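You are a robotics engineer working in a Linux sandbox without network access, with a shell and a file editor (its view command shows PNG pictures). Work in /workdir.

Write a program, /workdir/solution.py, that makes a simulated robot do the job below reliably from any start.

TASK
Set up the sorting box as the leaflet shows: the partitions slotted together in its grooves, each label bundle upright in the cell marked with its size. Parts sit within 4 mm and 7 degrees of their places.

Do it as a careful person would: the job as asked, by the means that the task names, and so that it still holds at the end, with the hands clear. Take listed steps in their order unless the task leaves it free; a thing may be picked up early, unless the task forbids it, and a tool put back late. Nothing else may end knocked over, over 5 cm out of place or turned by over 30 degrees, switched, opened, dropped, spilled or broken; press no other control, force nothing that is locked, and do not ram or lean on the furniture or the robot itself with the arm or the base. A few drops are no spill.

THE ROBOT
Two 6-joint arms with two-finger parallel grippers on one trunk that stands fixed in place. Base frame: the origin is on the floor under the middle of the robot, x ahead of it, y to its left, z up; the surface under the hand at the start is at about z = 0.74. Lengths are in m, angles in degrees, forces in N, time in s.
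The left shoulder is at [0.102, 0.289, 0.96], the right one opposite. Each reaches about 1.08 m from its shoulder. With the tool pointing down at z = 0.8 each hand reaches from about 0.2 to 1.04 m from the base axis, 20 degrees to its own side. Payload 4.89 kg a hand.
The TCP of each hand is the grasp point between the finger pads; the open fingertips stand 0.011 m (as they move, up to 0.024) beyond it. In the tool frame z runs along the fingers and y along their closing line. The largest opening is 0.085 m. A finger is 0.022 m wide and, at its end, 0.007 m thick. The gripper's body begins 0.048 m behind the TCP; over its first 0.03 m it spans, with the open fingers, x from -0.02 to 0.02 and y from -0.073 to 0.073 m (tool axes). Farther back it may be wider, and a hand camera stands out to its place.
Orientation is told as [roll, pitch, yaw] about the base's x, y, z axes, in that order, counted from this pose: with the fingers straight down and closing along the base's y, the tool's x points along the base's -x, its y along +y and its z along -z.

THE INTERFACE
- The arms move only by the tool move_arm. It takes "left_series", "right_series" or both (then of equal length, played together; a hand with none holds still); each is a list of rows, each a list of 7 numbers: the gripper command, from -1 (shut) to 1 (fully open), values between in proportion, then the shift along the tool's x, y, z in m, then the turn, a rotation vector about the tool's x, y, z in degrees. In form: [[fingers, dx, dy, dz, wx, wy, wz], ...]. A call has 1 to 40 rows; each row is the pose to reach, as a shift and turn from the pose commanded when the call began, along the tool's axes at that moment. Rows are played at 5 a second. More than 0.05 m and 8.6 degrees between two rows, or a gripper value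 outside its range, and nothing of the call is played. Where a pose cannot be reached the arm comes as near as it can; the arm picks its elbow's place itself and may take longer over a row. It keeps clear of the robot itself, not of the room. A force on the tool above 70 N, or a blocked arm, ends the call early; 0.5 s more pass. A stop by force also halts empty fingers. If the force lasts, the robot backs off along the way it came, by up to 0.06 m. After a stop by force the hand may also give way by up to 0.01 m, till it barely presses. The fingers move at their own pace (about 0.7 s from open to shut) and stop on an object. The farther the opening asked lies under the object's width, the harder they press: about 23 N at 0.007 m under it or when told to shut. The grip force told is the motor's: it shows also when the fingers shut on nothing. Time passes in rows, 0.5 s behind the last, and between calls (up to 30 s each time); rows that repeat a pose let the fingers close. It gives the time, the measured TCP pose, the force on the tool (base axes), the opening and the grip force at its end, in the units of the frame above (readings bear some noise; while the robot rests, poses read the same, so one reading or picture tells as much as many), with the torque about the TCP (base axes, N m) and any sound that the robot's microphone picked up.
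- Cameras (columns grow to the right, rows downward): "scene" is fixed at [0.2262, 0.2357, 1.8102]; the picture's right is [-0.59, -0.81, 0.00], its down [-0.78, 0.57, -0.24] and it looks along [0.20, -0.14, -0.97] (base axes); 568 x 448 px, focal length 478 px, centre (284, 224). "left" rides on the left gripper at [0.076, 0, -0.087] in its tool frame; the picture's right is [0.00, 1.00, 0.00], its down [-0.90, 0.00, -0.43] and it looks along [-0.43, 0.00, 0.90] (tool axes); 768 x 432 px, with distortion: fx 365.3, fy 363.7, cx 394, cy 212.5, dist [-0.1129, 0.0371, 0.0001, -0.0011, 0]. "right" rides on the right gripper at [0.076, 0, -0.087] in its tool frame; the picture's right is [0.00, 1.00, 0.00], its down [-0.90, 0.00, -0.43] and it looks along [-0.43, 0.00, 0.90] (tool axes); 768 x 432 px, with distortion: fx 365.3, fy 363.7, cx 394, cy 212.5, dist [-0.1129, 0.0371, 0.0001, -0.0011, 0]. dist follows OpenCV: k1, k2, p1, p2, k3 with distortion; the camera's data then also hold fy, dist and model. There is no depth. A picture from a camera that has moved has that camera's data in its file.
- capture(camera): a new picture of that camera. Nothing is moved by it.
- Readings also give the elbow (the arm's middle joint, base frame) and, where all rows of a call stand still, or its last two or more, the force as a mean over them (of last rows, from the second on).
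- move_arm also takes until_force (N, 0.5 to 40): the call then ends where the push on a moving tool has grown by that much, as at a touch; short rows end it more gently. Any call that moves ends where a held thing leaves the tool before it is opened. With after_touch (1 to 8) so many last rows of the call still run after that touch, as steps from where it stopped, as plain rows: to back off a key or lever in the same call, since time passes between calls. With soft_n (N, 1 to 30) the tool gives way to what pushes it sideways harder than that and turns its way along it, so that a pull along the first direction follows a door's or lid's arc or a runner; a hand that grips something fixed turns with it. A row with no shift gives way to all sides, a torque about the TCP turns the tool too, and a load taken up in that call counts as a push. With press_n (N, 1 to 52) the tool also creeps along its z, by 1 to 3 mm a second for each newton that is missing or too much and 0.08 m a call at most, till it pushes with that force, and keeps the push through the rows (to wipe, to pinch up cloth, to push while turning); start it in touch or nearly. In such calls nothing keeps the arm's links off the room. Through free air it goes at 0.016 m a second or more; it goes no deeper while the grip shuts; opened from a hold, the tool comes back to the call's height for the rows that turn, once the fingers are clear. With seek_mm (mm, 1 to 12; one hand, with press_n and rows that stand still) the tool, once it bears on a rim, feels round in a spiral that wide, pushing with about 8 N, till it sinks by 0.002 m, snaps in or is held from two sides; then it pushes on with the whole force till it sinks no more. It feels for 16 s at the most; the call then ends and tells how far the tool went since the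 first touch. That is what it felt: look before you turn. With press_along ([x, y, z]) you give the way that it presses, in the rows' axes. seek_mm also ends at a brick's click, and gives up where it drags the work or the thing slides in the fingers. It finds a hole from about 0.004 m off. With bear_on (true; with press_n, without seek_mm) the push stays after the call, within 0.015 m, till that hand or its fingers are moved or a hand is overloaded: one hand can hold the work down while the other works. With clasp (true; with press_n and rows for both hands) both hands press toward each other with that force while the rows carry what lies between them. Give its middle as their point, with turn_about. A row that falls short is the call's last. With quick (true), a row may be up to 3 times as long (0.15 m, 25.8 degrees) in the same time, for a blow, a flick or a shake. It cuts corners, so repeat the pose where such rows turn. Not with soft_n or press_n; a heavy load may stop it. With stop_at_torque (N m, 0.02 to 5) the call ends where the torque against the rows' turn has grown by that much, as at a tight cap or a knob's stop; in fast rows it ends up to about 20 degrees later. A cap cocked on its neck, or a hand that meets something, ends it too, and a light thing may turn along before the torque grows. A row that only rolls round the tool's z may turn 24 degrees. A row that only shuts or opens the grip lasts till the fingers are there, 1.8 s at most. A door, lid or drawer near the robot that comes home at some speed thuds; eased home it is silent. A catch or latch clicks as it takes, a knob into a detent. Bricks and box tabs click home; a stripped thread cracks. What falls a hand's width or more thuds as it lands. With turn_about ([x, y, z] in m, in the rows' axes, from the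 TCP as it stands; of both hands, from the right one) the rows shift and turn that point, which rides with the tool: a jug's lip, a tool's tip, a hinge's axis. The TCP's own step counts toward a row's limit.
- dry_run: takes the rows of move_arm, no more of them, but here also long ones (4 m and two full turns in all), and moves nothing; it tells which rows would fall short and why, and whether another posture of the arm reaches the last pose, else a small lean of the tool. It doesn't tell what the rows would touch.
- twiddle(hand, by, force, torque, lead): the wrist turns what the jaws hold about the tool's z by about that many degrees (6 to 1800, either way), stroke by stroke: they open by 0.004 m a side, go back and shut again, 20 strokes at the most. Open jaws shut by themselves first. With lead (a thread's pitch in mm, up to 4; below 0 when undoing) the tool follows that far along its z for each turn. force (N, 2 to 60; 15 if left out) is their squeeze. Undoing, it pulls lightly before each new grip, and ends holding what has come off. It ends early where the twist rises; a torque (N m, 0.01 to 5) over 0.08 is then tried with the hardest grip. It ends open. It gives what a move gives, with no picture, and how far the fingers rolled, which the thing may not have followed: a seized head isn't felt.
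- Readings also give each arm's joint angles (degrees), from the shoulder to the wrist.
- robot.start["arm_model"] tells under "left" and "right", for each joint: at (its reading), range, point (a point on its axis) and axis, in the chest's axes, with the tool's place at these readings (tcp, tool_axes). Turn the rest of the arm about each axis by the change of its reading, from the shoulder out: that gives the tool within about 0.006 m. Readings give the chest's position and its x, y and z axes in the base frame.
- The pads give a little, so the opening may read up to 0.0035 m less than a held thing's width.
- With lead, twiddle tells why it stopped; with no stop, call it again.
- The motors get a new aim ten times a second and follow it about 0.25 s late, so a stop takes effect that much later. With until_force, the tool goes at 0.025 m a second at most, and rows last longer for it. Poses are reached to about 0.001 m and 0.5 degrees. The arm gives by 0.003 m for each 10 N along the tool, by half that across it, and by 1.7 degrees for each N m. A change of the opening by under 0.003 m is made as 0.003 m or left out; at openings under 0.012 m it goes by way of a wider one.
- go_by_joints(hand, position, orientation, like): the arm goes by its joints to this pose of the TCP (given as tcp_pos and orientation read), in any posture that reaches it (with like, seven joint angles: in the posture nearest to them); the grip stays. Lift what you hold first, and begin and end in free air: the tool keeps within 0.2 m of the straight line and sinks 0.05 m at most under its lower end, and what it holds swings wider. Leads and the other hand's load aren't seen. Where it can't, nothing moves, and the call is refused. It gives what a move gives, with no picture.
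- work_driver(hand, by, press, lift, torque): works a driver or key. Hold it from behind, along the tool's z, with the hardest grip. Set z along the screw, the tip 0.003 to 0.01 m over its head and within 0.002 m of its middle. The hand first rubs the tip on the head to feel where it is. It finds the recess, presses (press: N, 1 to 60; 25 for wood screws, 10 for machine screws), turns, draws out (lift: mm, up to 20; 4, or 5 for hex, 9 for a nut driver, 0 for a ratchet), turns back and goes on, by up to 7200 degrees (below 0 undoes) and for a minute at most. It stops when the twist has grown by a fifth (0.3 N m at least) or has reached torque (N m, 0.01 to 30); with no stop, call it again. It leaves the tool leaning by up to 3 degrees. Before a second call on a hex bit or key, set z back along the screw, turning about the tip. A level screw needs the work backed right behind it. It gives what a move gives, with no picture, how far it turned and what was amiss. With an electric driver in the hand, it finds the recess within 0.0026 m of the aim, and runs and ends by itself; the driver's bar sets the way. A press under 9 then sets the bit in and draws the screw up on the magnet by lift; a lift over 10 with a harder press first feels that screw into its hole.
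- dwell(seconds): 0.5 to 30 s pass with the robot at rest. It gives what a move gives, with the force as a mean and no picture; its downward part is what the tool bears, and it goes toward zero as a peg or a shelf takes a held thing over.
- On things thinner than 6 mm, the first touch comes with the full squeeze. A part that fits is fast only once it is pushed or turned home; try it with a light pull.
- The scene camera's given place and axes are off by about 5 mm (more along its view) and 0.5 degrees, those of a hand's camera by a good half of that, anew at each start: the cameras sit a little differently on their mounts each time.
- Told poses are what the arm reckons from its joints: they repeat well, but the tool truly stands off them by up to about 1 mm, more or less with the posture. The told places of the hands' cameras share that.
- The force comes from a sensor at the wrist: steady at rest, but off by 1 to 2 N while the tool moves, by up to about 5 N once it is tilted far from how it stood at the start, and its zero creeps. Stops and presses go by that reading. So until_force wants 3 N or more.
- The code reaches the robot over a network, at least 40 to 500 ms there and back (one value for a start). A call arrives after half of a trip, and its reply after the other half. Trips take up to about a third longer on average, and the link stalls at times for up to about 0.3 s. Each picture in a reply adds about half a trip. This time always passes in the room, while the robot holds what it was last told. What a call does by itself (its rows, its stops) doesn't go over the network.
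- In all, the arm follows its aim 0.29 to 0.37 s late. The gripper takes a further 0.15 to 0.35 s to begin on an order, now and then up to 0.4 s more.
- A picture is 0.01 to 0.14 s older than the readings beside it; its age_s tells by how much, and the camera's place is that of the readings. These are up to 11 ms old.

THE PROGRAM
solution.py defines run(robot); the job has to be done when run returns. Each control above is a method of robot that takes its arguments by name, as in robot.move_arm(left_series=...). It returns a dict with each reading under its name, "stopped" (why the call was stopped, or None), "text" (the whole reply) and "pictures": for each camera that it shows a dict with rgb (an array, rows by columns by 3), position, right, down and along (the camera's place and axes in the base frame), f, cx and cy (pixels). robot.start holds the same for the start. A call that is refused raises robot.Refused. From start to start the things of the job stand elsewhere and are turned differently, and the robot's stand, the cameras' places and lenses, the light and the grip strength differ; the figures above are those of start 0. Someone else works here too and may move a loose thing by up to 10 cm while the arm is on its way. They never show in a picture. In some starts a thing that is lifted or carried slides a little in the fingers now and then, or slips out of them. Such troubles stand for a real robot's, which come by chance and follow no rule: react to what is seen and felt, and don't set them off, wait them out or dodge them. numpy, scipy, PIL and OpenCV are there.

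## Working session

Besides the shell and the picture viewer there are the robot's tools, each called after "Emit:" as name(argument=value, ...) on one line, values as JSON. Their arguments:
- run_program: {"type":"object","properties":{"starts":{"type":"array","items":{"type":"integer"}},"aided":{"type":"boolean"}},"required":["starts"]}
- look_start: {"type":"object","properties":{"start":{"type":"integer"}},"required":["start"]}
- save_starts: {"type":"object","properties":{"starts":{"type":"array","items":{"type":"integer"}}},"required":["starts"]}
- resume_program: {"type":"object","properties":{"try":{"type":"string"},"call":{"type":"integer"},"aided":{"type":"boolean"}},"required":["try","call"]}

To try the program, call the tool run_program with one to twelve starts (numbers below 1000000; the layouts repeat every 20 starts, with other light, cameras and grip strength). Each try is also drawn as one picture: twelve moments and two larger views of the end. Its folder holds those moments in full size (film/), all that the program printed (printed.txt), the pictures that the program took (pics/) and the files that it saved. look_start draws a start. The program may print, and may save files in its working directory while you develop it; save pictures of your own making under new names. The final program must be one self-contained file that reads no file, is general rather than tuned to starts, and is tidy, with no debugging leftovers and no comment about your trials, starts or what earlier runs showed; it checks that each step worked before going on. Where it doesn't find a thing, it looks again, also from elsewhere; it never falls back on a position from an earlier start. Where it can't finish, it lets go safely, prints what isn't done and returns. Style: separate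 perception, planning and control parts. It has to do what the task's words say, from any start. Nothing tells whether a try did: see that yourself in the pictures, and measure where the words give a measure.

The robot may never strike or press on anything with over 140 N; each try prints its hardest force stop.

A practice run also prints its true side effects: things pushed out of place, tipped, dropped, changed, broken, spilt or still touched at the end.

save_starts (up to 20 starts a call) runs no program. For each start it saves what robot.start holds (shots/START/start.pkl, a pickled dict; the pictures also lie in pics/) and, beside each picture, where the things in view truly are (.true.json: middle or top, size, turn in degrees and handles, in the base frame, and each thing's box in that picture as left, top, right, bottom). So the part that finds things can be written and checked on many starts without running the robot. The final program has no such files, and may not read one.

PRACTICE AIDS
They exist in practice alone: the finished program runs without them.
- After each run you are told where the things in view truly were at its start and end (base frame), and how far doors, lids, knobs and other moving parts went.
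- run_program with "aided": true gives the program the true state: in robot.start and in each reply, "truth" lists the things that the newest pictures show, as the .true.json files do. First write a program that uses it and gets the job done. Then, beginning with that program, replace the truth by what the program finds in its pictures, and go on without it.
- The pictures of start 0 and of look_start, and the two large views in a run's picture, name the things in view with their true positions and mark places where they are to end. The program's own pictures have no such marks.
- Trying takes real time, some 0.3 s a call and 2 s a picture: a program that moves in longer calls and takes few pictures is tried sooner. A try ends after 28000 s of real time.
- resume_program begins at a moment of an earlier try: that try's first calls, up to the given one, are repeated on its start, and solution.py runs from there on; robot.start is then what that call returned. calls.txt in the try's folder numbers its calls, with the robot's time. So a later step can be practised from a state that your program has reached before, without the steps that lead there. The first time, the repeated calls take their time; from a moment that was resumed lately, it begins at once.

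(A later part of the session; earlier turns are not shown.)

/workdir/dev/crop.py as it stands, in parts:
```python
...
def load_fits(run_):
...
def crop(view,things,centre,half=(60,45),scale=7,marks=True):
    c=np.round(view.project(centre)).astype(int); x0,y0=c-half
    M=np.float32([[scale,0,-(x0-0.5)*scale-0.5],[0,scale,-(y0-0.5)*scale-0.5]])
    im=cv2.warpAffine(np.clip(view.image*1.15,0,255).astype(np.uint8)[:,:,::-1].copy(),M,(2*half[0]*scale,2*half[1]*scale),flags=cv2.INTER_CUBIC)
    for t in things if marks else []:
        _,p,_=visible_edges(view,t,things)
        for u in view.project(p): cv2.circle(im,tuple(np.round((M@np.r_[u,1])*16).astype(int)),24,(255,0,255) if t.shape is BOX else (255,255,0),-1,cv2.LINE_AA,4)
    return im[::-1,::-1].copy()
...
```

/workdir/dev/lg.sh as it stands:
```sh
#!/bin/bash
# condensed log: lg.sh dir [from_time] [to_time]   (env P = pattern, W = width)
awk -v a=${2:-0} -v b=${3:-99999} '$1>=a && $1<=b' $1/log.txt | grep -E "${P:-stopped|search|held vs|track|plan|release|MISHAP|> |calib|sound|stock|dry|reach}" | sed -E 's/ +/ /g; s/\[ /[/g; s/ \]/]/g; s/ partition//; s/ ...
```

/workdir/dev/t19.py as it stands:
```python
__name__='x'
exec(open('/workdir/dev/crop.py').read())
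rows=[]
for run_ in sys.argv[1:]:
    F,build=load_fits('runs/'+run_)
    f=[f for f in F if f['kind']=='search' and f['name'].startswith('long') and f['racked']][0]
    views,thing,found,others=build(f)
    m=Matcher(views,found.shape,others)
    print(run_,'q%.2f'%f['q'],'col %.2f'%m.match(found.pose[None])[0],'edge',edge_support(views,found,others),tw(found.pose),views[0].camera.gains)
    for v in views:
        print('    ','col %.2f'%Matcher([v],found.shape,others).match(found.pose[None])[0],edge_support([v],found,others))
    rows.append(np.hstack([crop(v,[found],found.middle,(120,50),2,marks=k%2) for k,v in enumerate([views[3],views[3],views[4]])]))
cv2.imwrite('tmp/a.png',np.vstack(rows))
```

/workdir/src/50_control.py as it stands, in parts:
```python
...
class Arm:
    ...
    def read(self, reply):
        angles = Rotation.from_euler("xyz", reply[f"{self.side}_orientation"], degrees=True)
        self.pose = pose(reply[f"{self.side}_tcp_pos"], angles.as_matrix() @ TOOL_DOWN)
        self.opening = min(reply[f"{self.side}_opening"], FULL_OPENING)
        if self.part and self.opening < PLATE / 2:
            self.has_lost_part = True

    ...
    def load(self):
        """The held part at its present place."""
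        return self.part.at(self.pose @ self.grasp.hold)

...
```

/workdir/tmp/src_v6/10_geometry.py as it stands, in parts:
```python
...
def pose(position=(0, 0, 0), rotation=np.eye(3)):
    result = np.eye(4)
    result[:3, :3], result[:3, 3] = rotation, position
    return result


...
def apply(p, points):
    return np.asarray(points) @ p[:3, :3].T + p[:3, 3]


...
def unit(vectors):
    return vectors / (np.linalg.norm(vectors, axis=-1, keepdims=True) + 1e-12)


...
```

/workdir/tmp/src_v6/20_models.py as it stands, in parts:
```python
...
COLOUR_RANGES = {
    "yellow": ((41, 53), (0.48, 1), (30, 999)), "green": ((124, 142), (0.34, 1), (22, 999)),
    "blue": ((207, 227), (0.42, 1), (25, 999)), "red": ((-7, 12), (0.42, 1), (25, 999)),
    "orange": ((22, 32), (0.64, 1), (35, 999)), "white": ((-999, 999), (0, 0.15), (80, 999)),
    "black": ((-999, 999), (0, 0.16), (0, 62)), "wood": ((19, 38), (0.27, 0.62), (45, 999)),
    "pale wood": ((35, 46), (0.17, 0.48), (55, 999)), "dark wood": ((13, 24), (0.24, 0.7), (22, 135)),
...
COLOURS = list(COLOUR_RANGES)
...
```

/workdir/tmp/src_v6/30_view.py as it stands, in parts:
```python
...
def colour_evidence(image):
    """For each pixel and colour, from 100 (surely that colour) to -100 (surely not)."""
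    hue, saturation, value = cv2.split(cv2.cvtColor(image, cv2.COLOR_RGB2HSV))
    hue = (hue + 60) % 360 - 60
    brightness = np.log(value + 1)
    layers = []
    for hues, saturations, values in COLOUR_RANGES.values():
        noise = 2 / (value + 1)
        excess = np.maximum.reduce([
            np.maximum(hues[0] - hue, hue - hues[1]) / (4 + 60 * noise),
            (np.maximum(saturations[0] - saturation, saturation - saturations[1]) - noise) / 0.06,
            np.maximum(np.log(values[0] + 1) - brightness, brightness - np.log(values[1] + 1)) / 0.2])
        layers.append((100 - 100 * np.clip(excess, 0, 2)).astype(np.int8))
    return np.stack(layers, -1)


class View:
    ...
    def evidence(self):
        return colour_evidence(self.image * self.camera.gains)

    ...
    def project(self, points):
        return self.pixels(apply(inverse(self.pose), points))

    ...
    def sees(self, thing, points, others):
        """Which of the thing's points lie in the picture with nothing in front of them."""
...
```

View /workdir/tmp/a.png

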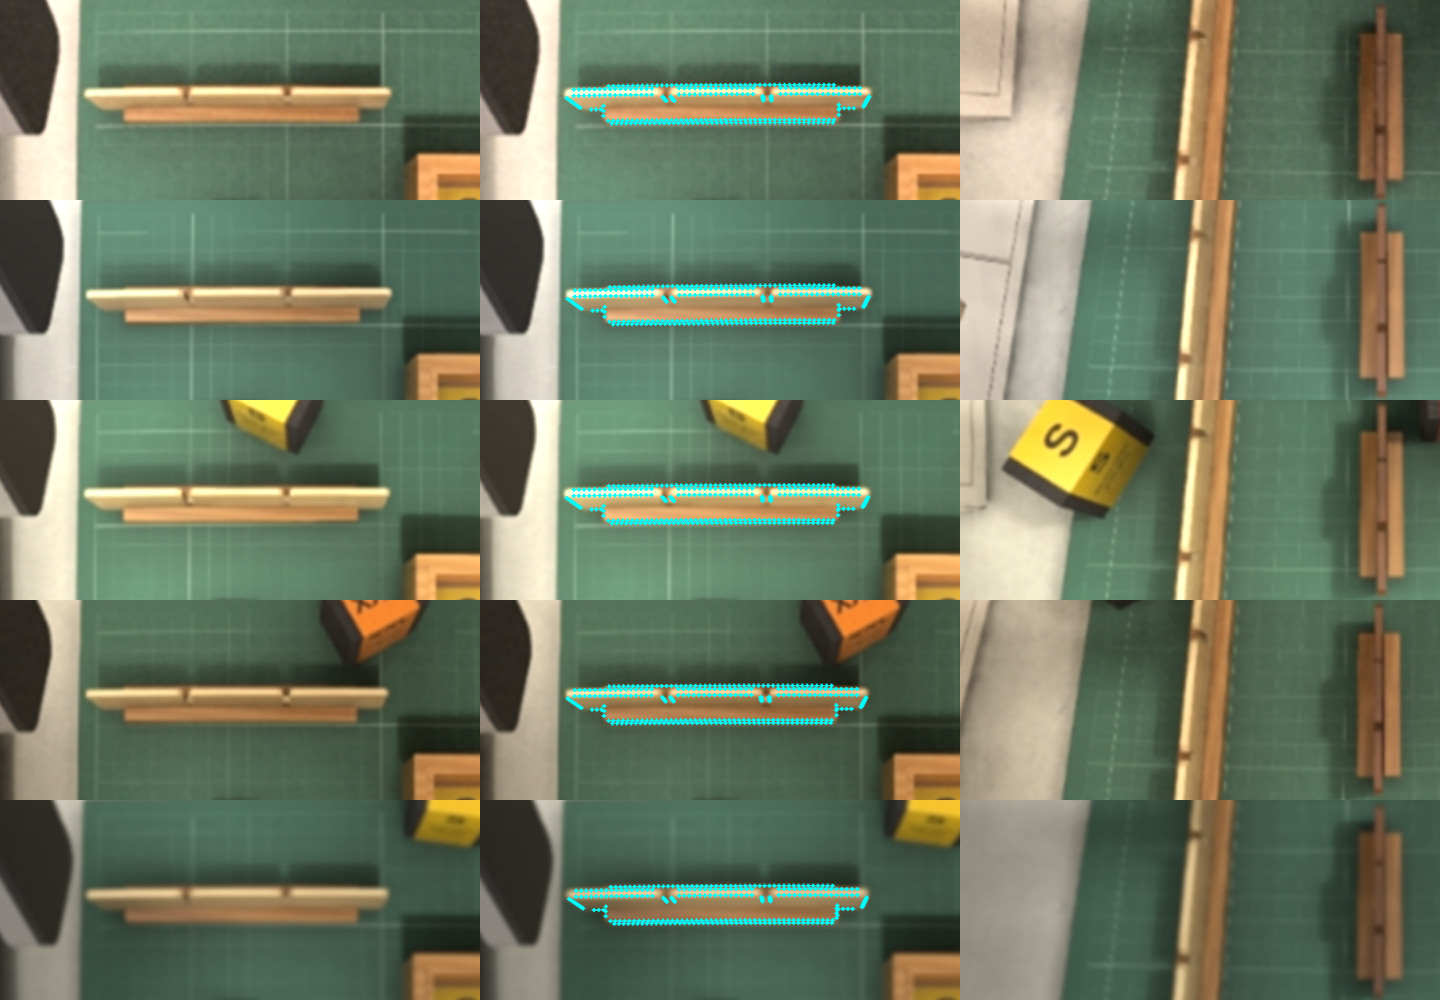

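```bash
cd /workdir && cat > dev/t20.py <<'EOF'
__name__='x'
exec(open('/workdir/dev/crop.py').read())
for run_ in sys.argv[1:]:
    F,build=load_fits('runs/'+run_)
    f=[f for f in F if f['kind']=='search' and f['name'].startswith('long') and f['racked']][0]
    views,thing,found,others=build(f); s=found.shape
    print(run_,views[0].camera.gains)
    for v in views[3:]:
        P=apply(found.pose,s.spots); N=s.spot_normals@found.pose[:3,:3].T
        facing=(N*unit(v.eye-P)).sum(1)>0.15; seen=v.sees(found,P,others)&facing
        for name,sel in (('top',(s.spot_normals[:,2]>.5)&(s.spots[:,2]>.02)),('side',s.spot_normals[:,2]<.5),('rail',(s.spot_normals[:,2]>.5)&(s.spots[:,2]<.02))):
            k=seen&sel
            if not k.any(): continue
            px=np.round(v.project(P[k])).astype(int); raw=v.image[px[:,1],px[:,0]]
            hsv=cv2.cvtColor((raw*v.camera.gains)[None],cv2.COLOR_RGB2HSV)[0]
            ev=v.evidence[px[:,1],px[:,0],s.spot_colours[k]]
            print('  ',name,k.sum(),np.median(raw,0).round(),np.median(hsv,0),ev.mean().round())
EOF
OMP_NUM_THREADS=1 python dev/t20.py 020_start88 020_start93 020_start95 020_start82 020_start80
```

```text
020_start88 [0.86 0.94 1.04]
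   top 12 [249. 225. 170.] [ 53.89   0.18 215.13] -15.0
   side 36 [165. 131.  88.] [ 39.01   0.35 141.09] 91.0
   rail 8 [187. 130.  83.] [ 28.95   0.47 159.89] 100.0
   top 11 [240. 214. 164.] [ 48.46   0.18 205.99] 32.0
   side 33 [158. 125.  84.] [ 39.28   0.35 135.31] 95.0
   rail 8 [174. 121.  73.] [ 30.49   0.49 148.76] 100.0
   top 9 [242. 218. 168.] [ 55.91   0.16 207.21] -69.0
   side 30 [171. 138.  92.] [ 40.35   0.33 146.15] 99.0
   rail 9 [182. 129.  79.] [ 30.58   0.47 155.54] 97.0
020_start93 [0.92 0.95 1.  ]
   top 12 [240. 220. 170.] [ 46.76   0.23 221.66] 20.0
   side 36 [155. 130.  94.] [ 38.25   0.35 141.85] 90.0
   rail 8 [176. 131.  90.] [ 29.01   0.44 161.62] 100.0
   top 11 [252. 236. 183.] [ 52.56   0.21 230.63] -0.0
   side 33 [150. 124.  85.] [ 38.16   0.36 137.02] 99.0
   rail 8 [174. 127.  84.] [ 29.61   0.48 159.29] 100.0
   top 10 [245. 239. 190.] [ 64.68   0.17 227.77] -100.0
   side 29 [162. 137.  97.] [ 40.13   0.34 148.74] 99.0
   rail 9 [186. 139.  93.] [ 30.17   0.46 170.68] 100.0
020_start95 [0.86 0.91 1.02]
   top 12 [244. 230. 171.] [ 57.86   0.16 210.84] -55.0
   side 36 [173. 143.  93.] [ 39.84   0.34 149.09] 93.0
   rail 8 [197. 146.  92.] [ 29.49   0.45 169.96] 100.0
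   top 11 [244. 231. 176.] [ 55.52   0.15 210.59] -38.0
   side 33 [160. 132.  85.] [ 39.31   0.36 137.95] 97.0
   rail 8 [181. 133.  80.] [ 30.57   0.48 155.99] 100.0
   top 12 [214. 203. 157.] [ 57.38   0.13 186.1 ] -80.0
   side 17 [148. 123.  77.] [ 40.32   0.36 127.52] 99.0
   rail 9 [157. 117.  71.] [ 30.57   0.48 135.87] 100.0
020_start82 [0.92 1.   1.14]
   top 12 [214. 180. 128.] [ 41.04   0.26 197.06] 60.0
   side 36 [133. 105.  66.] [ 38.61   0.37 123.09] 95.0
   rail 8 [154. 108.  68.] [ 29.58   0.46 141.87] 100.0
   top 11 [228. 198. 144.] [ 45.99   0.22 210.57] 71.0
   side 33 [141. 113.  72.] [ 39.31   0.37 130.13] 100.0
   rail 8 [157. 109.  65.] [ 30.13   0.5  144.63] 100.0
   top 8 [212. 182. 134.] [ 43.19   0.21 195.22] 100.0
   side 20 [129. 102.  64.] [ 38.92   0.38 118.95] 99.0
   rail 9 [145. 100.  59.] [ 30.35   0.49 133.76] 100.0
020_start80 [0.99 1.03 1.11]
   top 12 [201. 174. 129.] [ 37.32   0.27 199.48] 100.0
   side 36 [136. 113.  78.] [ 37.84   0.35 135.58] 98.0
   rail 8 [134.  96.  67.] [ 28.14   0.47 133.05] 100.0
   top 11 [192. 169. 126.] [ 39.97   0.27 190.57] 100.0
   side 33 [121. 101.  67.] [ 37.93   0.36 120.54] 99.0
   rail 8 [131.  93.  59.] [ 28.65   0.5  129.95] 100.0
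   top 8 [200. 179. 136.] [ 40.46   0.24 199.21] 100.0
   side 25 [145. 121.  82.] [ 37.96   0.35 144.34] 96.0
   rail 9 [141. 103.  66.] [ 29.13   0.49 140.61] 100.0
```

```bash
cd /workdir && cat > dev/t21.py <<'EOF'
__name__='x'
exec(open('/workdir/dev/crop.py').read())
# colour statistics of up-facing spots of everything found in the first survey
for run_ in sys.argv[1:]:
    F,build=load_fits('runs/'+run_); out=[]
    for f in [f for f in F if f['kind']=='search' and f['t']<70 and f['found'] is not None and f['q']>0.6]:
        views,thing,found,others=build(f); s=found.shape; H=[];E=[]
        for v in views:
            P=apply(found.pose,s.spots); N=s.spot_normals@found.pose[:3,:3].T
            k=v.sees(found,P,others)&((N*unit(v.eye-P)).sum(1)>0.15)&(N[:,2]>.7)&(s.spot_colours!=COLOURS.index('black'))
            if f['racked']: k&=s.spots[:,2]>.02
            if f['name']=='box': k&=s.spots[:,2]>.02
            if not k.any(): continue
            px=np.round(v.project(P[k])).astype(int); raw=v.image[px[:,1],px[:,0]]
            H+=list(cv2.cvtColor((raw*v.camera.gains)[None],cv2.COLOR_RGB2HSV)[0]); E+=list(v.evidence[px[:,1],px[:,0],s.spot_colours[k]])
        h=np.median(H,0); out.append('%s q%.2f(%d %.2f %d e%d)'%(f['name'].split()[-1 if 'bundle' in f['name'] else 0],f['q'],h[0],h[1],h[2],np.mean(E)))
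    print(run_[-2:],' '.join(out))
EOF
OMP_NUM_THREADS=1 python dev/t21.py 020_start88 020_start93 020_start95 020_start82 020_start80 020_start85 019_start65 020_start96 020_start89
```

```text
88 box q1.08(29 0.46 175 e100) S q0.91(52 0.65 211 e67) M q1.02(133 0.48 144 e100) L q1.05(218 0.65 131 e100) XL q0.93(2 0.69 180 e100) XXL q0.97(26 0.75 164 e89) long q0.72(50 0.17 205 e-1) left q0.95(23 0.35 89 e66) right q0.96(21 0.34 104 e60)
93 box q1.09(30 0.47 189 e100) S q0.98(50 0.75 230 e85) M q1.00(133 0.48 172 e100) L q1.01(217 0.63 190 e100) XL q0.96(2 0.67 170 e63) XXL q1.00(29 0.75 226 e98) XXXL q1.03(33 0.04 188 e100) long q0.73(50 0.19 224 e-3) left q0.93(22 0.32 121 e67) right q0.84(22 0.35 119 e58)
95 box q1.06(29 0.45 171 e100) S q0.89(54 0.56 206 e47) M q1.02(133 0.51 151 e100) L q1.04(218 0.64 132 e100) XL q0.99(2 0.62 182 e90) XXL q0.90(30 0.66 198 e43) XXXL q1.00(221 0.12 231 e100) long q0.69(53 0.16 190 e-10) long q0.89(40 0.36 135 e98) left q0.93(21 0.32 109 e74) right q0.87(21 0.34 102 e63)
82 box q1.05(31 0.48 180 e100) S q0.95(49 0.74 207 e98) M q1.06(133 0.53 143 e100) L q1.03(217 0.63 193 e100) XL q0.82(2 0.58 202 e27) XXL q0.92(29 0.64 205 e76) XXXL q1.00(207 0.08 235 e100) long q0.80(44 0.21 201 e56) left q0.96(22 0.36 104 e65) right q0.84(22 0.35 106 e78)
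80 box q1.02(29 0.44 172 e100) S q0.88(47 0.74 213 e100) M q0.97(134 0.49 148 e100) L q0.91(218 0.66 172 e100) XL q0.87(1 0.62 185 e69) XXL q0.81(25 0.72 160 e94) XXXL q0.97(25 0.04 141 e100) long q0.99(38 0.26 185 e99) left q0.91(22 0.33 92 e67) right q0.90(22 0.36 92 e62)
85 box q0.83(29 0.39 199 e78) S q0.83(52 0.63 220 e53) M q0.89(134 0.46 171 e100) L q0.90(216 0.63 210 e100) XL q0.85(2 0.54 188 e68) XXL q0.86(31 0.64 219 e66) XXXL q1.02(246 0.02 214 e100) long q0.88(41 0.23 196 e64) left q0.96(22 0.35 109 e60) right q0.91(21 0.33 104 e68)
65 box q0.97(29 0.41 191 e78) S q0.97(51 0.64 209 e78) M q1.01(133 0.46 158 e100) L q0.98(217 0.65 189 e100) XL q0.92(2 0.57 177 e76) XXL q0.96(29 0.64 208 e77) XXXL q1.05(226 0.02 198 e100) long q0.87(41 0.22 188 e66) left q0.95(22 0.35 104 e55) right q0.95(21 0.33 98 e72)
96 box q1.07(30 0.44 188 e100) S q0.89(48 0.72 224 e81) M q0.88(133 0.44 168 e55) L q0.96(217 0.64 189 e100) XL q0.92(1 0.65 147 e100) XXL q0.94(28 0.73 229 e99) XXXL q1.02(194 0.04 238 e100) long q0.91(40 0.25 208 e93) left q0.96(22 0.32 98 e83) right q0.86(22 0.35 108 e60)
89 box q1.03(28 0.44 165 e100) S q0.94(46 0.77 189 e87) M q0.96(133 0.45 109 e100) L q0.88(218 0.63 186 e100) XL q0.94(1 0.65 152 e100) XXL q0.89(28 0.67 205 e86) XXXL q1.03(227 0.01 212 e100) long q0.91(41 0.23 192 e75) left q0.93(20 0.31 104 e84) right q0.85(21 0.34 99 e57)
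```

```bash
cd /workdir && python - <<'EOF'
import re
p='src/30_view.py'; s=open(p).read()
old=s[s.index("    brightness = np.log(value + 1)\n    layers = []"):s.index("            np.maximum(np.log(values[0] + 1)")]
new='''    brightness, noise = np.log(value + 1), 2 / (value + 1)
    glare = 0.03 * np.clip((value - 165) / 40, 0, 1)    # bright spots lose red: they pale and turn yellow
    layers = []
    for hues, saturations, values in COLOUR_RANGES.values():
        excess = np.maximum.reduce([
            np.maximum(hues[0] - hue, hue - hues[1] - 120 * glare / (saturation + 0.01)) / (4 + 60 * noise),
            (np.maximum(saturations[0] - glare - saturation, saturation - saturations[1]) - noise) / 0.06,
'''
s=s.replace(old,new); open(p,'w').write(s)
EOF
cat dev/t15.py; OMP_NUM_THREADS=1 python dev/t19.py 020_start88 020_start93 020_start95 020_start82 020_start80 | grep -v "^   "; cat > dev/t22.py <<'EOF'
import pickle,glob,numpy as np
for d in sorted(glob.glob('/workdir/runs/01[4-9]*')+glob.glob('/workdir/runs/02*')):
    try: F=pickle.load(open(d+'/fits.pkl','rb'))
    except Exception: continue
    L=['%s@%d:%s%.2f'%(f['name'][:3],f['t'],'R' if f['racked'] else '',f['q']) for f in F if f['kind']=='search' and 'part' in f['name'] and f['t']>80]
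    if L: print(d[-11:],*L)
EOF
python dev/t22.py
```

```text
# replay of stored fits with the present code: t15.py KIND part-filter i n runs...
__name__='x'
exec(open('/workdir/dev/crop.py').read())
kind,flt,i,n=sys.argv[1],sys.argv[2],int(sys.argv[3]),int(sys.argv[4]); out={}; k=0
for run_ in sys.argv[5:]:
    F,build=load_fits(run_)
    for f in F:
        if f['kind']!=kind or flt not in f['name']: continue
        k+=1
        if k%n!=i: continue
        views,thing,old,others=build(f); t0=time.time(); rest=list(f['rest'])
        if kind=='fallen' and os.environ.get('AREA'): rest[0]=square(np.mean(rest[0],0),float(os.environ['AREA']))
        found,q=dict(fallen=search_fallen,search=search,follow=follow)[kind](views,thing,others,*rest)
        d=np.linalg.norm(found.middle-old.middle)*1e3 if found and old.pose is not None else -1
        if os.environ.get('ALL') or d>1.5 and max(q,f['q'])>0.45 or q<f['q']-0.1 and f['q']>0.45:
            print(run_[5:],f['t'],f['name'][:11],'R'*f['racked'],len(views),'old %.2f new %.2f'%(f['q'],q),found and 's%.2f'%edge_support(views,found,others)[0],'moved %.1f'%d,found and np.round(found.middle*1e3),'%.0fs'%(time.time()-t0),flush=True)
        if found: out[run_[5:],f['t']]=found.pose
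print('cases',k//n)
pickle.dump(out,open('tmp/re_%s_%d.pkl'%(kind,i),'wb'))
020_start88 q0.72 col 0.86 edge (np.float64(0.8421052631578947), 1672) [504.61 119.9  748.33] [ 0.07 -0.09 90.11] [0.86 0.94 1.04]
020_start93 q0.73 col 0.86 edge (np.float64(0.8558262014483212), 1519) [554.36 168.62 749.56] [-0.05  0.06 90.05] [0.92 0.95 1.  ]
020_start95 q0.69 col 0.78 edge (np.float64(0.8388235294117647), 1700) [506.19 167.94 749.27] [-0.18 -0.12 89.97] [0.86 0.91 1.02]
020_start82 q0.80 col 0.89 edge (np.float64(0.8263598326359832), 1434) [605.23 168.25 749.1 ] [ 0.    0.28 89.89] [0.92 1.   1.14]
020_start80 q0.99 col 0.98 edge (np.float64(0.8753799392097265), 1645) [504.62 216.28 748.03] [-0.16  0.06 89.95] [0.99 1.03 1.11]
014_start43 lon@800:R0.51 lon@800:0.43 lon@840:R0.51 lon@840:0.45
014_start45 lon@893:R0.49 lon@893:0.33 lef@893:R0.47 lef@893:0.52 lon@1009:R0.55 lon@1009:0.38 lef@1009:R0.47 lef@1009:0.45 lon@1063:R0.54 lon@1063:0.38 lef@1063:R0.47 lef@1063:0.54 rig@1063:R0.47 rig@1063:0.54 lon@1173:R0.54 lon@1173:0.33 lef@1173:R0.47 lef@1173:0.45 rig@1173:R0.47 rig@1173:0.45
014_start46 lon@657:R0.54 lon@657:0.51
014_start54 lon@701:R0.56 lon@701:0.33 lon@742:R0.49 lon@742:0.37 lon@838:R0.55 lon@838:0.35 lon@1019:R0.43 lon@1019:0.40 lon@1055:R0.55 lon@1055:0.35 lon@1156:R0.54 lon@1156:0.37 lon@1260:R0.56 lon@1260:0.37 lon@1297:R0.55 lon@1297:0.38
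016_start44 lef@290:R0.63 lef@290:0.98 rig@821:R0.53 rig@821:0.56
016_start48 lon@176:R0.55 lon@176:0.62
016_start54 lon@164:R0.53 lon@164:0.96
020_start80 rig@284:R0.40 rig@284:0.54 rig@393:R0.41 rig@393:0.53 rig@484:R0.41 rig@484:0.39 rig@520:R0.41 rig@520:0.44
020_start83 rig@269:R0.58 rig@269:0.66
020_start87 lef@363:R0.62 lef@363:1.04
020_start88 lon@754:R0.56 lon@754:0.36 lon@793:R0.57 lon@793:0.35
020_start91 rig@620:R0.70 rig@620:1.04
020_start93 lon@799:R0.52 lon@799:0.57 lon@863:R0.50 lon@863:0.49 lon@924:R0.51 lon@924:0.53 lon@991:R0.51 lon@991:0.55 lon@1399:R0.50 lon@1399:0.55 lon@1456:R0.41 lon@1456:0.57 lon@1517:R0.51 lon@1517:0.61
```

```bash
cd /workdir && W=190 dev/lg.sh runs/020_start95 0 140 | head -50; echo; W=190 P="long|MISHAP|stopped|> " dev/lg.sh runs/020_start93 60 420 | head -70
```

```text
 8.6 search box q1.06 [430.8 4.3 750.1] [0.1 0.1 -89.9]
 32.5 calibrate True fix [-0.2 -1.6 2.] [-0.2 0.1 0.1] box [431. 4.8 749.] [0. -0. -90.] (np.float64(0.9709241952232607), 5778)
 32.5 search S q0.89 [555.3 150.7 772.9] [-0.4 -0.3 62.9]
 32.5 search M q1.02 [555. -199.3 773.] [-0.5 -0.3 107.9]
 32.5 search L q1.04 [308.8 -6.2 773.] [0. 0.4 92.7]
 32.5 search XL q0.99 [393. 126. 773.2] [0.1 0.5 -178.1]
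 32.5 search XXL q0.90 [521.1 -1.4 773.1] [-0.4 -0.3 64.7]
 32.5 search XXXL q1.00 [538.1 -64.3 773.] [-0.5 -0.4 94.9]
 32.5 search long q0.69 [506.2 167.9 749.3] [-0.2 -0.1 90.]
 32.5 search long q0.89 [510.4 167.1 731.4] [-5.4 -3.5 89.7]
 32.5 search left cross q0.93 [355.8 167.9 749.7] [0.3 0.3 90.1]
 32.5 search right cross q0.87 [430.9 167.6 749.7] [-0.1 -0.1 89.9]
 32.5 stock dbg1 missing []
 68.5 calibrate True fix [-3.5 -2.1 1.8] [0.5 0.1 0.] box [430.9 4.9 749.] [0. -0. -90.] (np.float64(0.8880733944954129), 545)
 68.5 > install long
 68.5 > look_at long
 83.0 track long False seated False [162.3 -79.3 -29.6] [-5.7 1.2 -0.1] dbg2
 83.0 > look_round long
 101.1 search_fallen long q0.87 [506. 167.6 782.5] [127. -127.2 -0.5] dbg3
 101.1 plan left long None
 118.1 plan right long ('grasp', '[41.4 0. 12.4] [0. -0. 0.]', 3, 23, 'cost 1.4', False)
 118.1 > pick right long

 69.0 > install long
 69.0 > look_at long
 84.9 follow long q1.08 [-0.8 0.2 -0.1] [0.1 0. -0.]
 84.9 track long True seated False [162.4 -75. -12.3] [0.2 0.1 -0.] dbg2
 84.9 plan left long ('grasp', '[0. 0. 44.4] [180. 0. 0.]', 3, 23, 'cost 4.7', False)
 84.9 > pick left long
 99.7 > insert
 104.0 MISHAP the long has slipped out of the fingers
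 104.0 > recover
 106.3 > look_round long
 125.2 search_fallen long q0.88 [525.1 105.8 783.7] [-127.6 -126.8 -0.1] dbg3
 125.2 follow long q0.00 [1.6 0.9 1.1] [-0.4 -0.6 -0.2]
 125.2 > look_at long
 147.7 follow long q1.00 [-0.4 -0.2 0.1] [-0.2 0.1 -0.]
 147.7 track long True seated False [-100.3 45.8 21.9] [-0.6 -179.8 -0.1] dbg4
 147.7 plan left long None
 154.8 plan right long ('grasp', '[0.1 0. 12.4] [0.5 -0. -180.]', 3, 17, 'cost 2.8', False)
 154.8 > pick right long
 180.3 > hand_over
 195.2 follow long q1.06 [-0.3 -1.5 0.9] [0.9 -0.9 -0.]
 197.4 MISHAP the left hand has missed the long
 197.4 > recover
 199.7 > survey
 216.3 #87 l rows 6 at [481.6 -104.5 1014.] off [-77.4 -59.4 -21.5] [1.6 14.8 -2.7] op 85.0 F [-1.7 -0.1 1.6] j7 38 STOP4 force on the tool passed its limit a
 216.3 MISHAP the left arm was stopped on its way
 216.3 > recover
 218.6 > survey
 220.8 #90 r rows 21 at [418.1 -132.6 1023.9] off [28.5 386.4 301.7] [-55.1 -20.5 -80.3] op 2.9 F [1.1 -5.3 0.1] j7 -118 STOP5 force on the tool passed its limit a
 220.8 MISHAP the right arm was stopped on its way
 220.8 > recover
 223.1 > survey
 254.7 > put_aside right
 268.6 > set_down right
 287.7 #117 r rows 13 feel at [399.6 15.1 796.2] off [0.1 -0.3 -7.3] [0.1 0.1 -0.] op 2.9 F [0.2 0.1 1.8] j7 -52 STOP10 force on the tool changed by as mu
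 295.9 > look_at long
 314.8 follow long q0.98 [-0.3 0.5 -0.1] [0.1 0.1 -0.1]
 314.8 track long True seated False [-10.9 -79.4 22.1] [-1.2 -179.9 0.2] dbg6
 314.8 plan left long None
 321.8 plan right long ('grasp', '[0. 0. 12.4] [0.2 -0. -180.]', 3, 23, 'cost 0.3', False)
 321.8 > pick right long
 343.1 > hand_over
 357.9 follow long q1.04 [-0.2 -1.5 1.1] [0.2 -0.1 0.1]
 360.0 MISHAP the left hand has missed the long
 360.0 > recover
 362.3 > survey
 402.9 > put_aside right
 417.7 > set_down right
```

```bash
cd /workdir && cat > dev/t23.py <<'EOF'
__name__='x'
exec(open('/workdir/dev/crop.py').read())
rows=[]
for a in sys.argv[1:]:
    run_,t=a.split('@'); t=float(t); F,build=load_fits('runs/'+run_)
    f=[f for f in F if abs(f['t']-t)<0.06 and f['name'].startswith('long') and f['q']>0.5][0]
    views,thing,found,others=build(f)
    rows.append(np.hstack([crop(v,[found],found.middle,(175,110),1,marks=False) for v in (views*2)[:4]]))
cv2.imwrite('tmp/a.png',np.vstack(rows))
EOF
python dev/t23.py 020_start93@125.2 020_start93@147.7 020_start93@195.2 020_start93@314.8 020_start95@101.1
```

```text
(no output)
```

View /workdir/tmp/a.png

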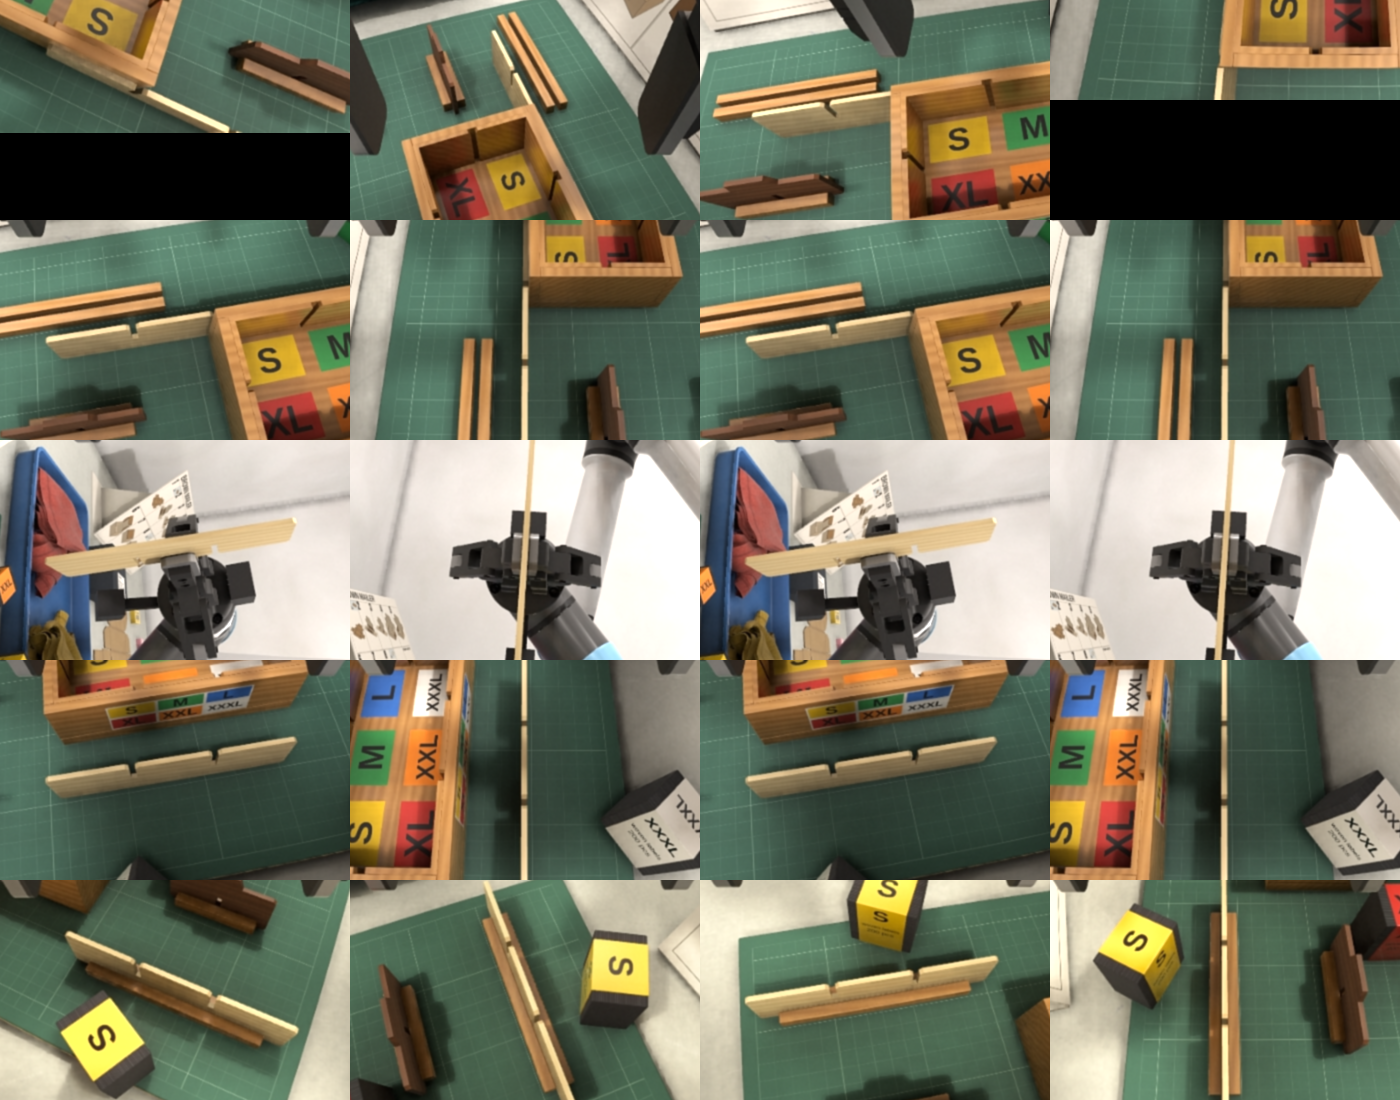

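```bash
cd /workdir && W=170 P="search|plan|MISHAP|stopped|> " dev/lg.sh runs/020_start83 170 520 | head -60; cat dev/t17.py; ls runs/020_start83 | grep fallen | head
```

```text
 186.1 > install right cross
 186.1 > look_at right cross
 200.0 plan left right cross ('grasp', '[0. 0. 59.4] [180. 0. 0.]', 3, 23, 'cost 0.1', False)
 200.0 > pick left right cross
 211.8 > insert
 216.7 MISHAP the right cross has slipped out of the fingers
 216.7 > recover
 218.9 > look_round right cross
 237.1 search_fallen right cross q0.39 [440.2 -144.5 803.6] [-13.2 -117. 23.7] dbg13
 237.1 > search_for right cross
 237.1 > survey
 249.9 search box q0.99 [428.9 -94.8 749.8] [0.1 -0. -89.2]
 269.0 search right cross q0.58 [354.6 66.6 750.5] [0. 0.2 90.]
 269.0 search right cross q0.66 [379.3 91.7 791.9] [-93.3 -153.1 -0.9]
 269.0 > look_at right cross
 286.9 > look_at right cross
 294.3 plan left right cross None
 300.6 plan right right cross ('grasp', '[-2.4 0. 3.1] [-0.1 -0.1 90.]', 74, 85, 'cost 0.6', False)
 300.6 > pick right right cross
 319.0 > hand_over
 349.6 > insert
 406.6 MISHAP the right cross does not go in
 406.6 > recover
 412.7 > survey
 421.2 search box q0.71 [428.9 -95.1 749.2] [-0.1 -0.2 -89.3]
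 427.3 search M q0.00 None
 427.3 search XXXL q0.37 [563.8 -149.4 776.6] [3.7 -10.6 161.]
 427.3 > insert
 463.9 MISHAP the right cross does not go in
 463.9 > recover
 468.7 > survey
 477.1 search box q0.74 [429. -95.1 749.4] [0. -0.1 -89.2]
 483.2 search M q0.00 None
 483.2 search XXXL q0.31 [597.1 -174. 757.4] [85.8 27.3 42.6]
 483.2 > put_aside left
 483.2 MISHAP there is no room to put the right cross down
 483.2 > recover
 496.0 > survey
 496.9 search box q0.75 [428.9 -95.2 749.1] [0.1 -0.1 -89.2]
 502.9 search M q0.35 [731.9 -259. 751.7] [-12.3 -1.2 70.2]
 502.9 search XXXL q0.57 [616.6 -164.6 749.5] [127.6 44.8 79.8]
 502.9 > put_aside left
 502.9 > set_down left
# planner on the recorded states of fallen partitions: t17.py i n runs...
__name__='x'
exec(open('/workdir/dev/common.py').read())
def scenes(run_):
    V,ns,cams=load_run(run_); last=None
    for st in pickle.load(open(run_+'/states.pkl','rb')):
        sc=Scene(); sc.box.pose=st['box']
        for p,q in zip(sc.parts,st['parts']): p.pose=q
        sc.holders=[Thing('holder',HOLDERS[LONG if l else CROSS],p) for l,p in st['holders']]
        part=[p for p in sc.parts if p.name==st['part']][0]
        key=(part.name,part.middle)
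        if last and last[0]==key[0] and np.linalg.norm(last[1]-key[1])<0.004: continue
        last=key
        def load(st=st,sc=sc):
            for n,p,h,g in st['overview']:
                v=V[n]; v.pose=p; v.hands=h; v.camera.gains=g; sc.overview.append(v)
        yield st['t'],sc,part,load
def desc(part,m):
    if not m: return None
    g=m.grasp; tool=part.pose@inverse(g.hold); tip=apply(inverse(g.hold),Z*fingertip(g.width))
    return 'w%d/%d c%.1f tip%s lean%d%s'%(round(g.width*1e3),round(g.opening*1e3),g.cost,np.round(tip*1e3).astype(int).tolist(),angle_between(tool[:3,2],-Z),' rest' if m.rest is not None else '')
if 'NOMAIN' not in os.environ:
  k=0
  for run_ in sys.argv[3:]:
    for t,sc,part,load in scenes(run_):
        if part.is_bundle or any(gap(h.pose,part.pose)[0]<0.005 for h in sc.holders): continue
        k+=1
        if k%int(sys.argv[2])!=int(sys.argv[1]): continue
        load(); t0=time.time(); P={s:Planner(sc,s,lambda t:True,collections.defaultdict(list)) for s in ('left','right')}
        l=P['left'].move(part); r=P['right'].move(part)
        a=(not r or r.grasp.cost>6) and not l and (P['left'].move_aside(part) or P['right'].move_aside(part))
        print(run_[5:8]+run_[14:],'%.0f'%t,part.name[:5],np.round((part.middle-sc.box.pose[:3,3])*1e3).astype(int).tolist(),'up',np.round(part.pose[2,:3],1).tolist(),'L',desc(part,l),'R',desc(part,r),'A',desc(part,a),'%.0fs'%(time.time()-t0),flush=True)
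dbg_013_fallen.jpg
```

```bash
cd /workdir && W=170 P="held vs|feel|track" dev/lg.sh runs/020_start83 286 380 | head -30; ls runs/020_start83 | grep -E "dbg_01[4-9]|dbg_02[0-2]"; cat runs/020_start83/printed.txt | head -30
```

```text
 286.9 track right cross True seated False [47.2 -211.9 31.2] [-153.3 94.2 0.] dbg15
 294.3 track right cross True seated False [47.2 -211.6 31.7] [153.3 -94.1 0.] dbg16
 312.8 #146 r rows 11 feel at [377.3 90.8 796.2] off [-0.2 -0. 0.1] [0.1 -0.1 0.2] op 85.0 F [0.8 0.4 0.2] j7 18 
 341.5 #158 l rows 11 feel at [449.8 39.9 1000.9] off [0.6 0. -1.7] [-0.5 0.4 -0.2] op 22.8 F [-3. 1.4 -2.9] j7 -118 
 372.9 #168 l rows 21 feel at [444.7 8.4 974.6] off [-0.2 -0.1 -0.4] [0. -0.2 0.1] op 2.6 F [-2.1 1.6 -2.] j7 -158 
 377.8 #169 l rows 21 feel at [439.1 -23.4 947.8] off [0. 0.3 -0.2] [0.2 -0. 0.3] op 2.6 F [-1.1 1.7 -1.2] j7 -153 
dbg_014_stock.jpg
dbg_015_track.jpg
dbg_016_track.jpg
dbg_017_held.jpg
dbg_018_held.jpg
dbg_019_held.jpg
dbg_020_held.jpg
dbg_021_held.jpg
dbg_022_held.jpg
SABOTAGE right cross partition carry 0.29
Trying again: the right cross partition has slipped out of the fingers.
Trying again: the right cross partition does not go in.
Trying again: the right cross partition does not go in.
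Trying again: there is no room to put the right cross partition down.
Trying again: the right cross partition does not go in.
Trying again: the right cross partition does not go in.
Trying again: there is no room to put the right cross partition down.
Trying again: the right cross partition does not go in.
Trying again: the right cross partition does not go in.
Trying again: there is no room to put the right cross partition down.
Giving up: the right cross partition could not be put in.
Not in place: left cross partition, right cross partition, bundle S, bundle M, bundle L, bundle XL, bundle XXL, bundle XXXL
calls 607 pics 173 cpu 168
```

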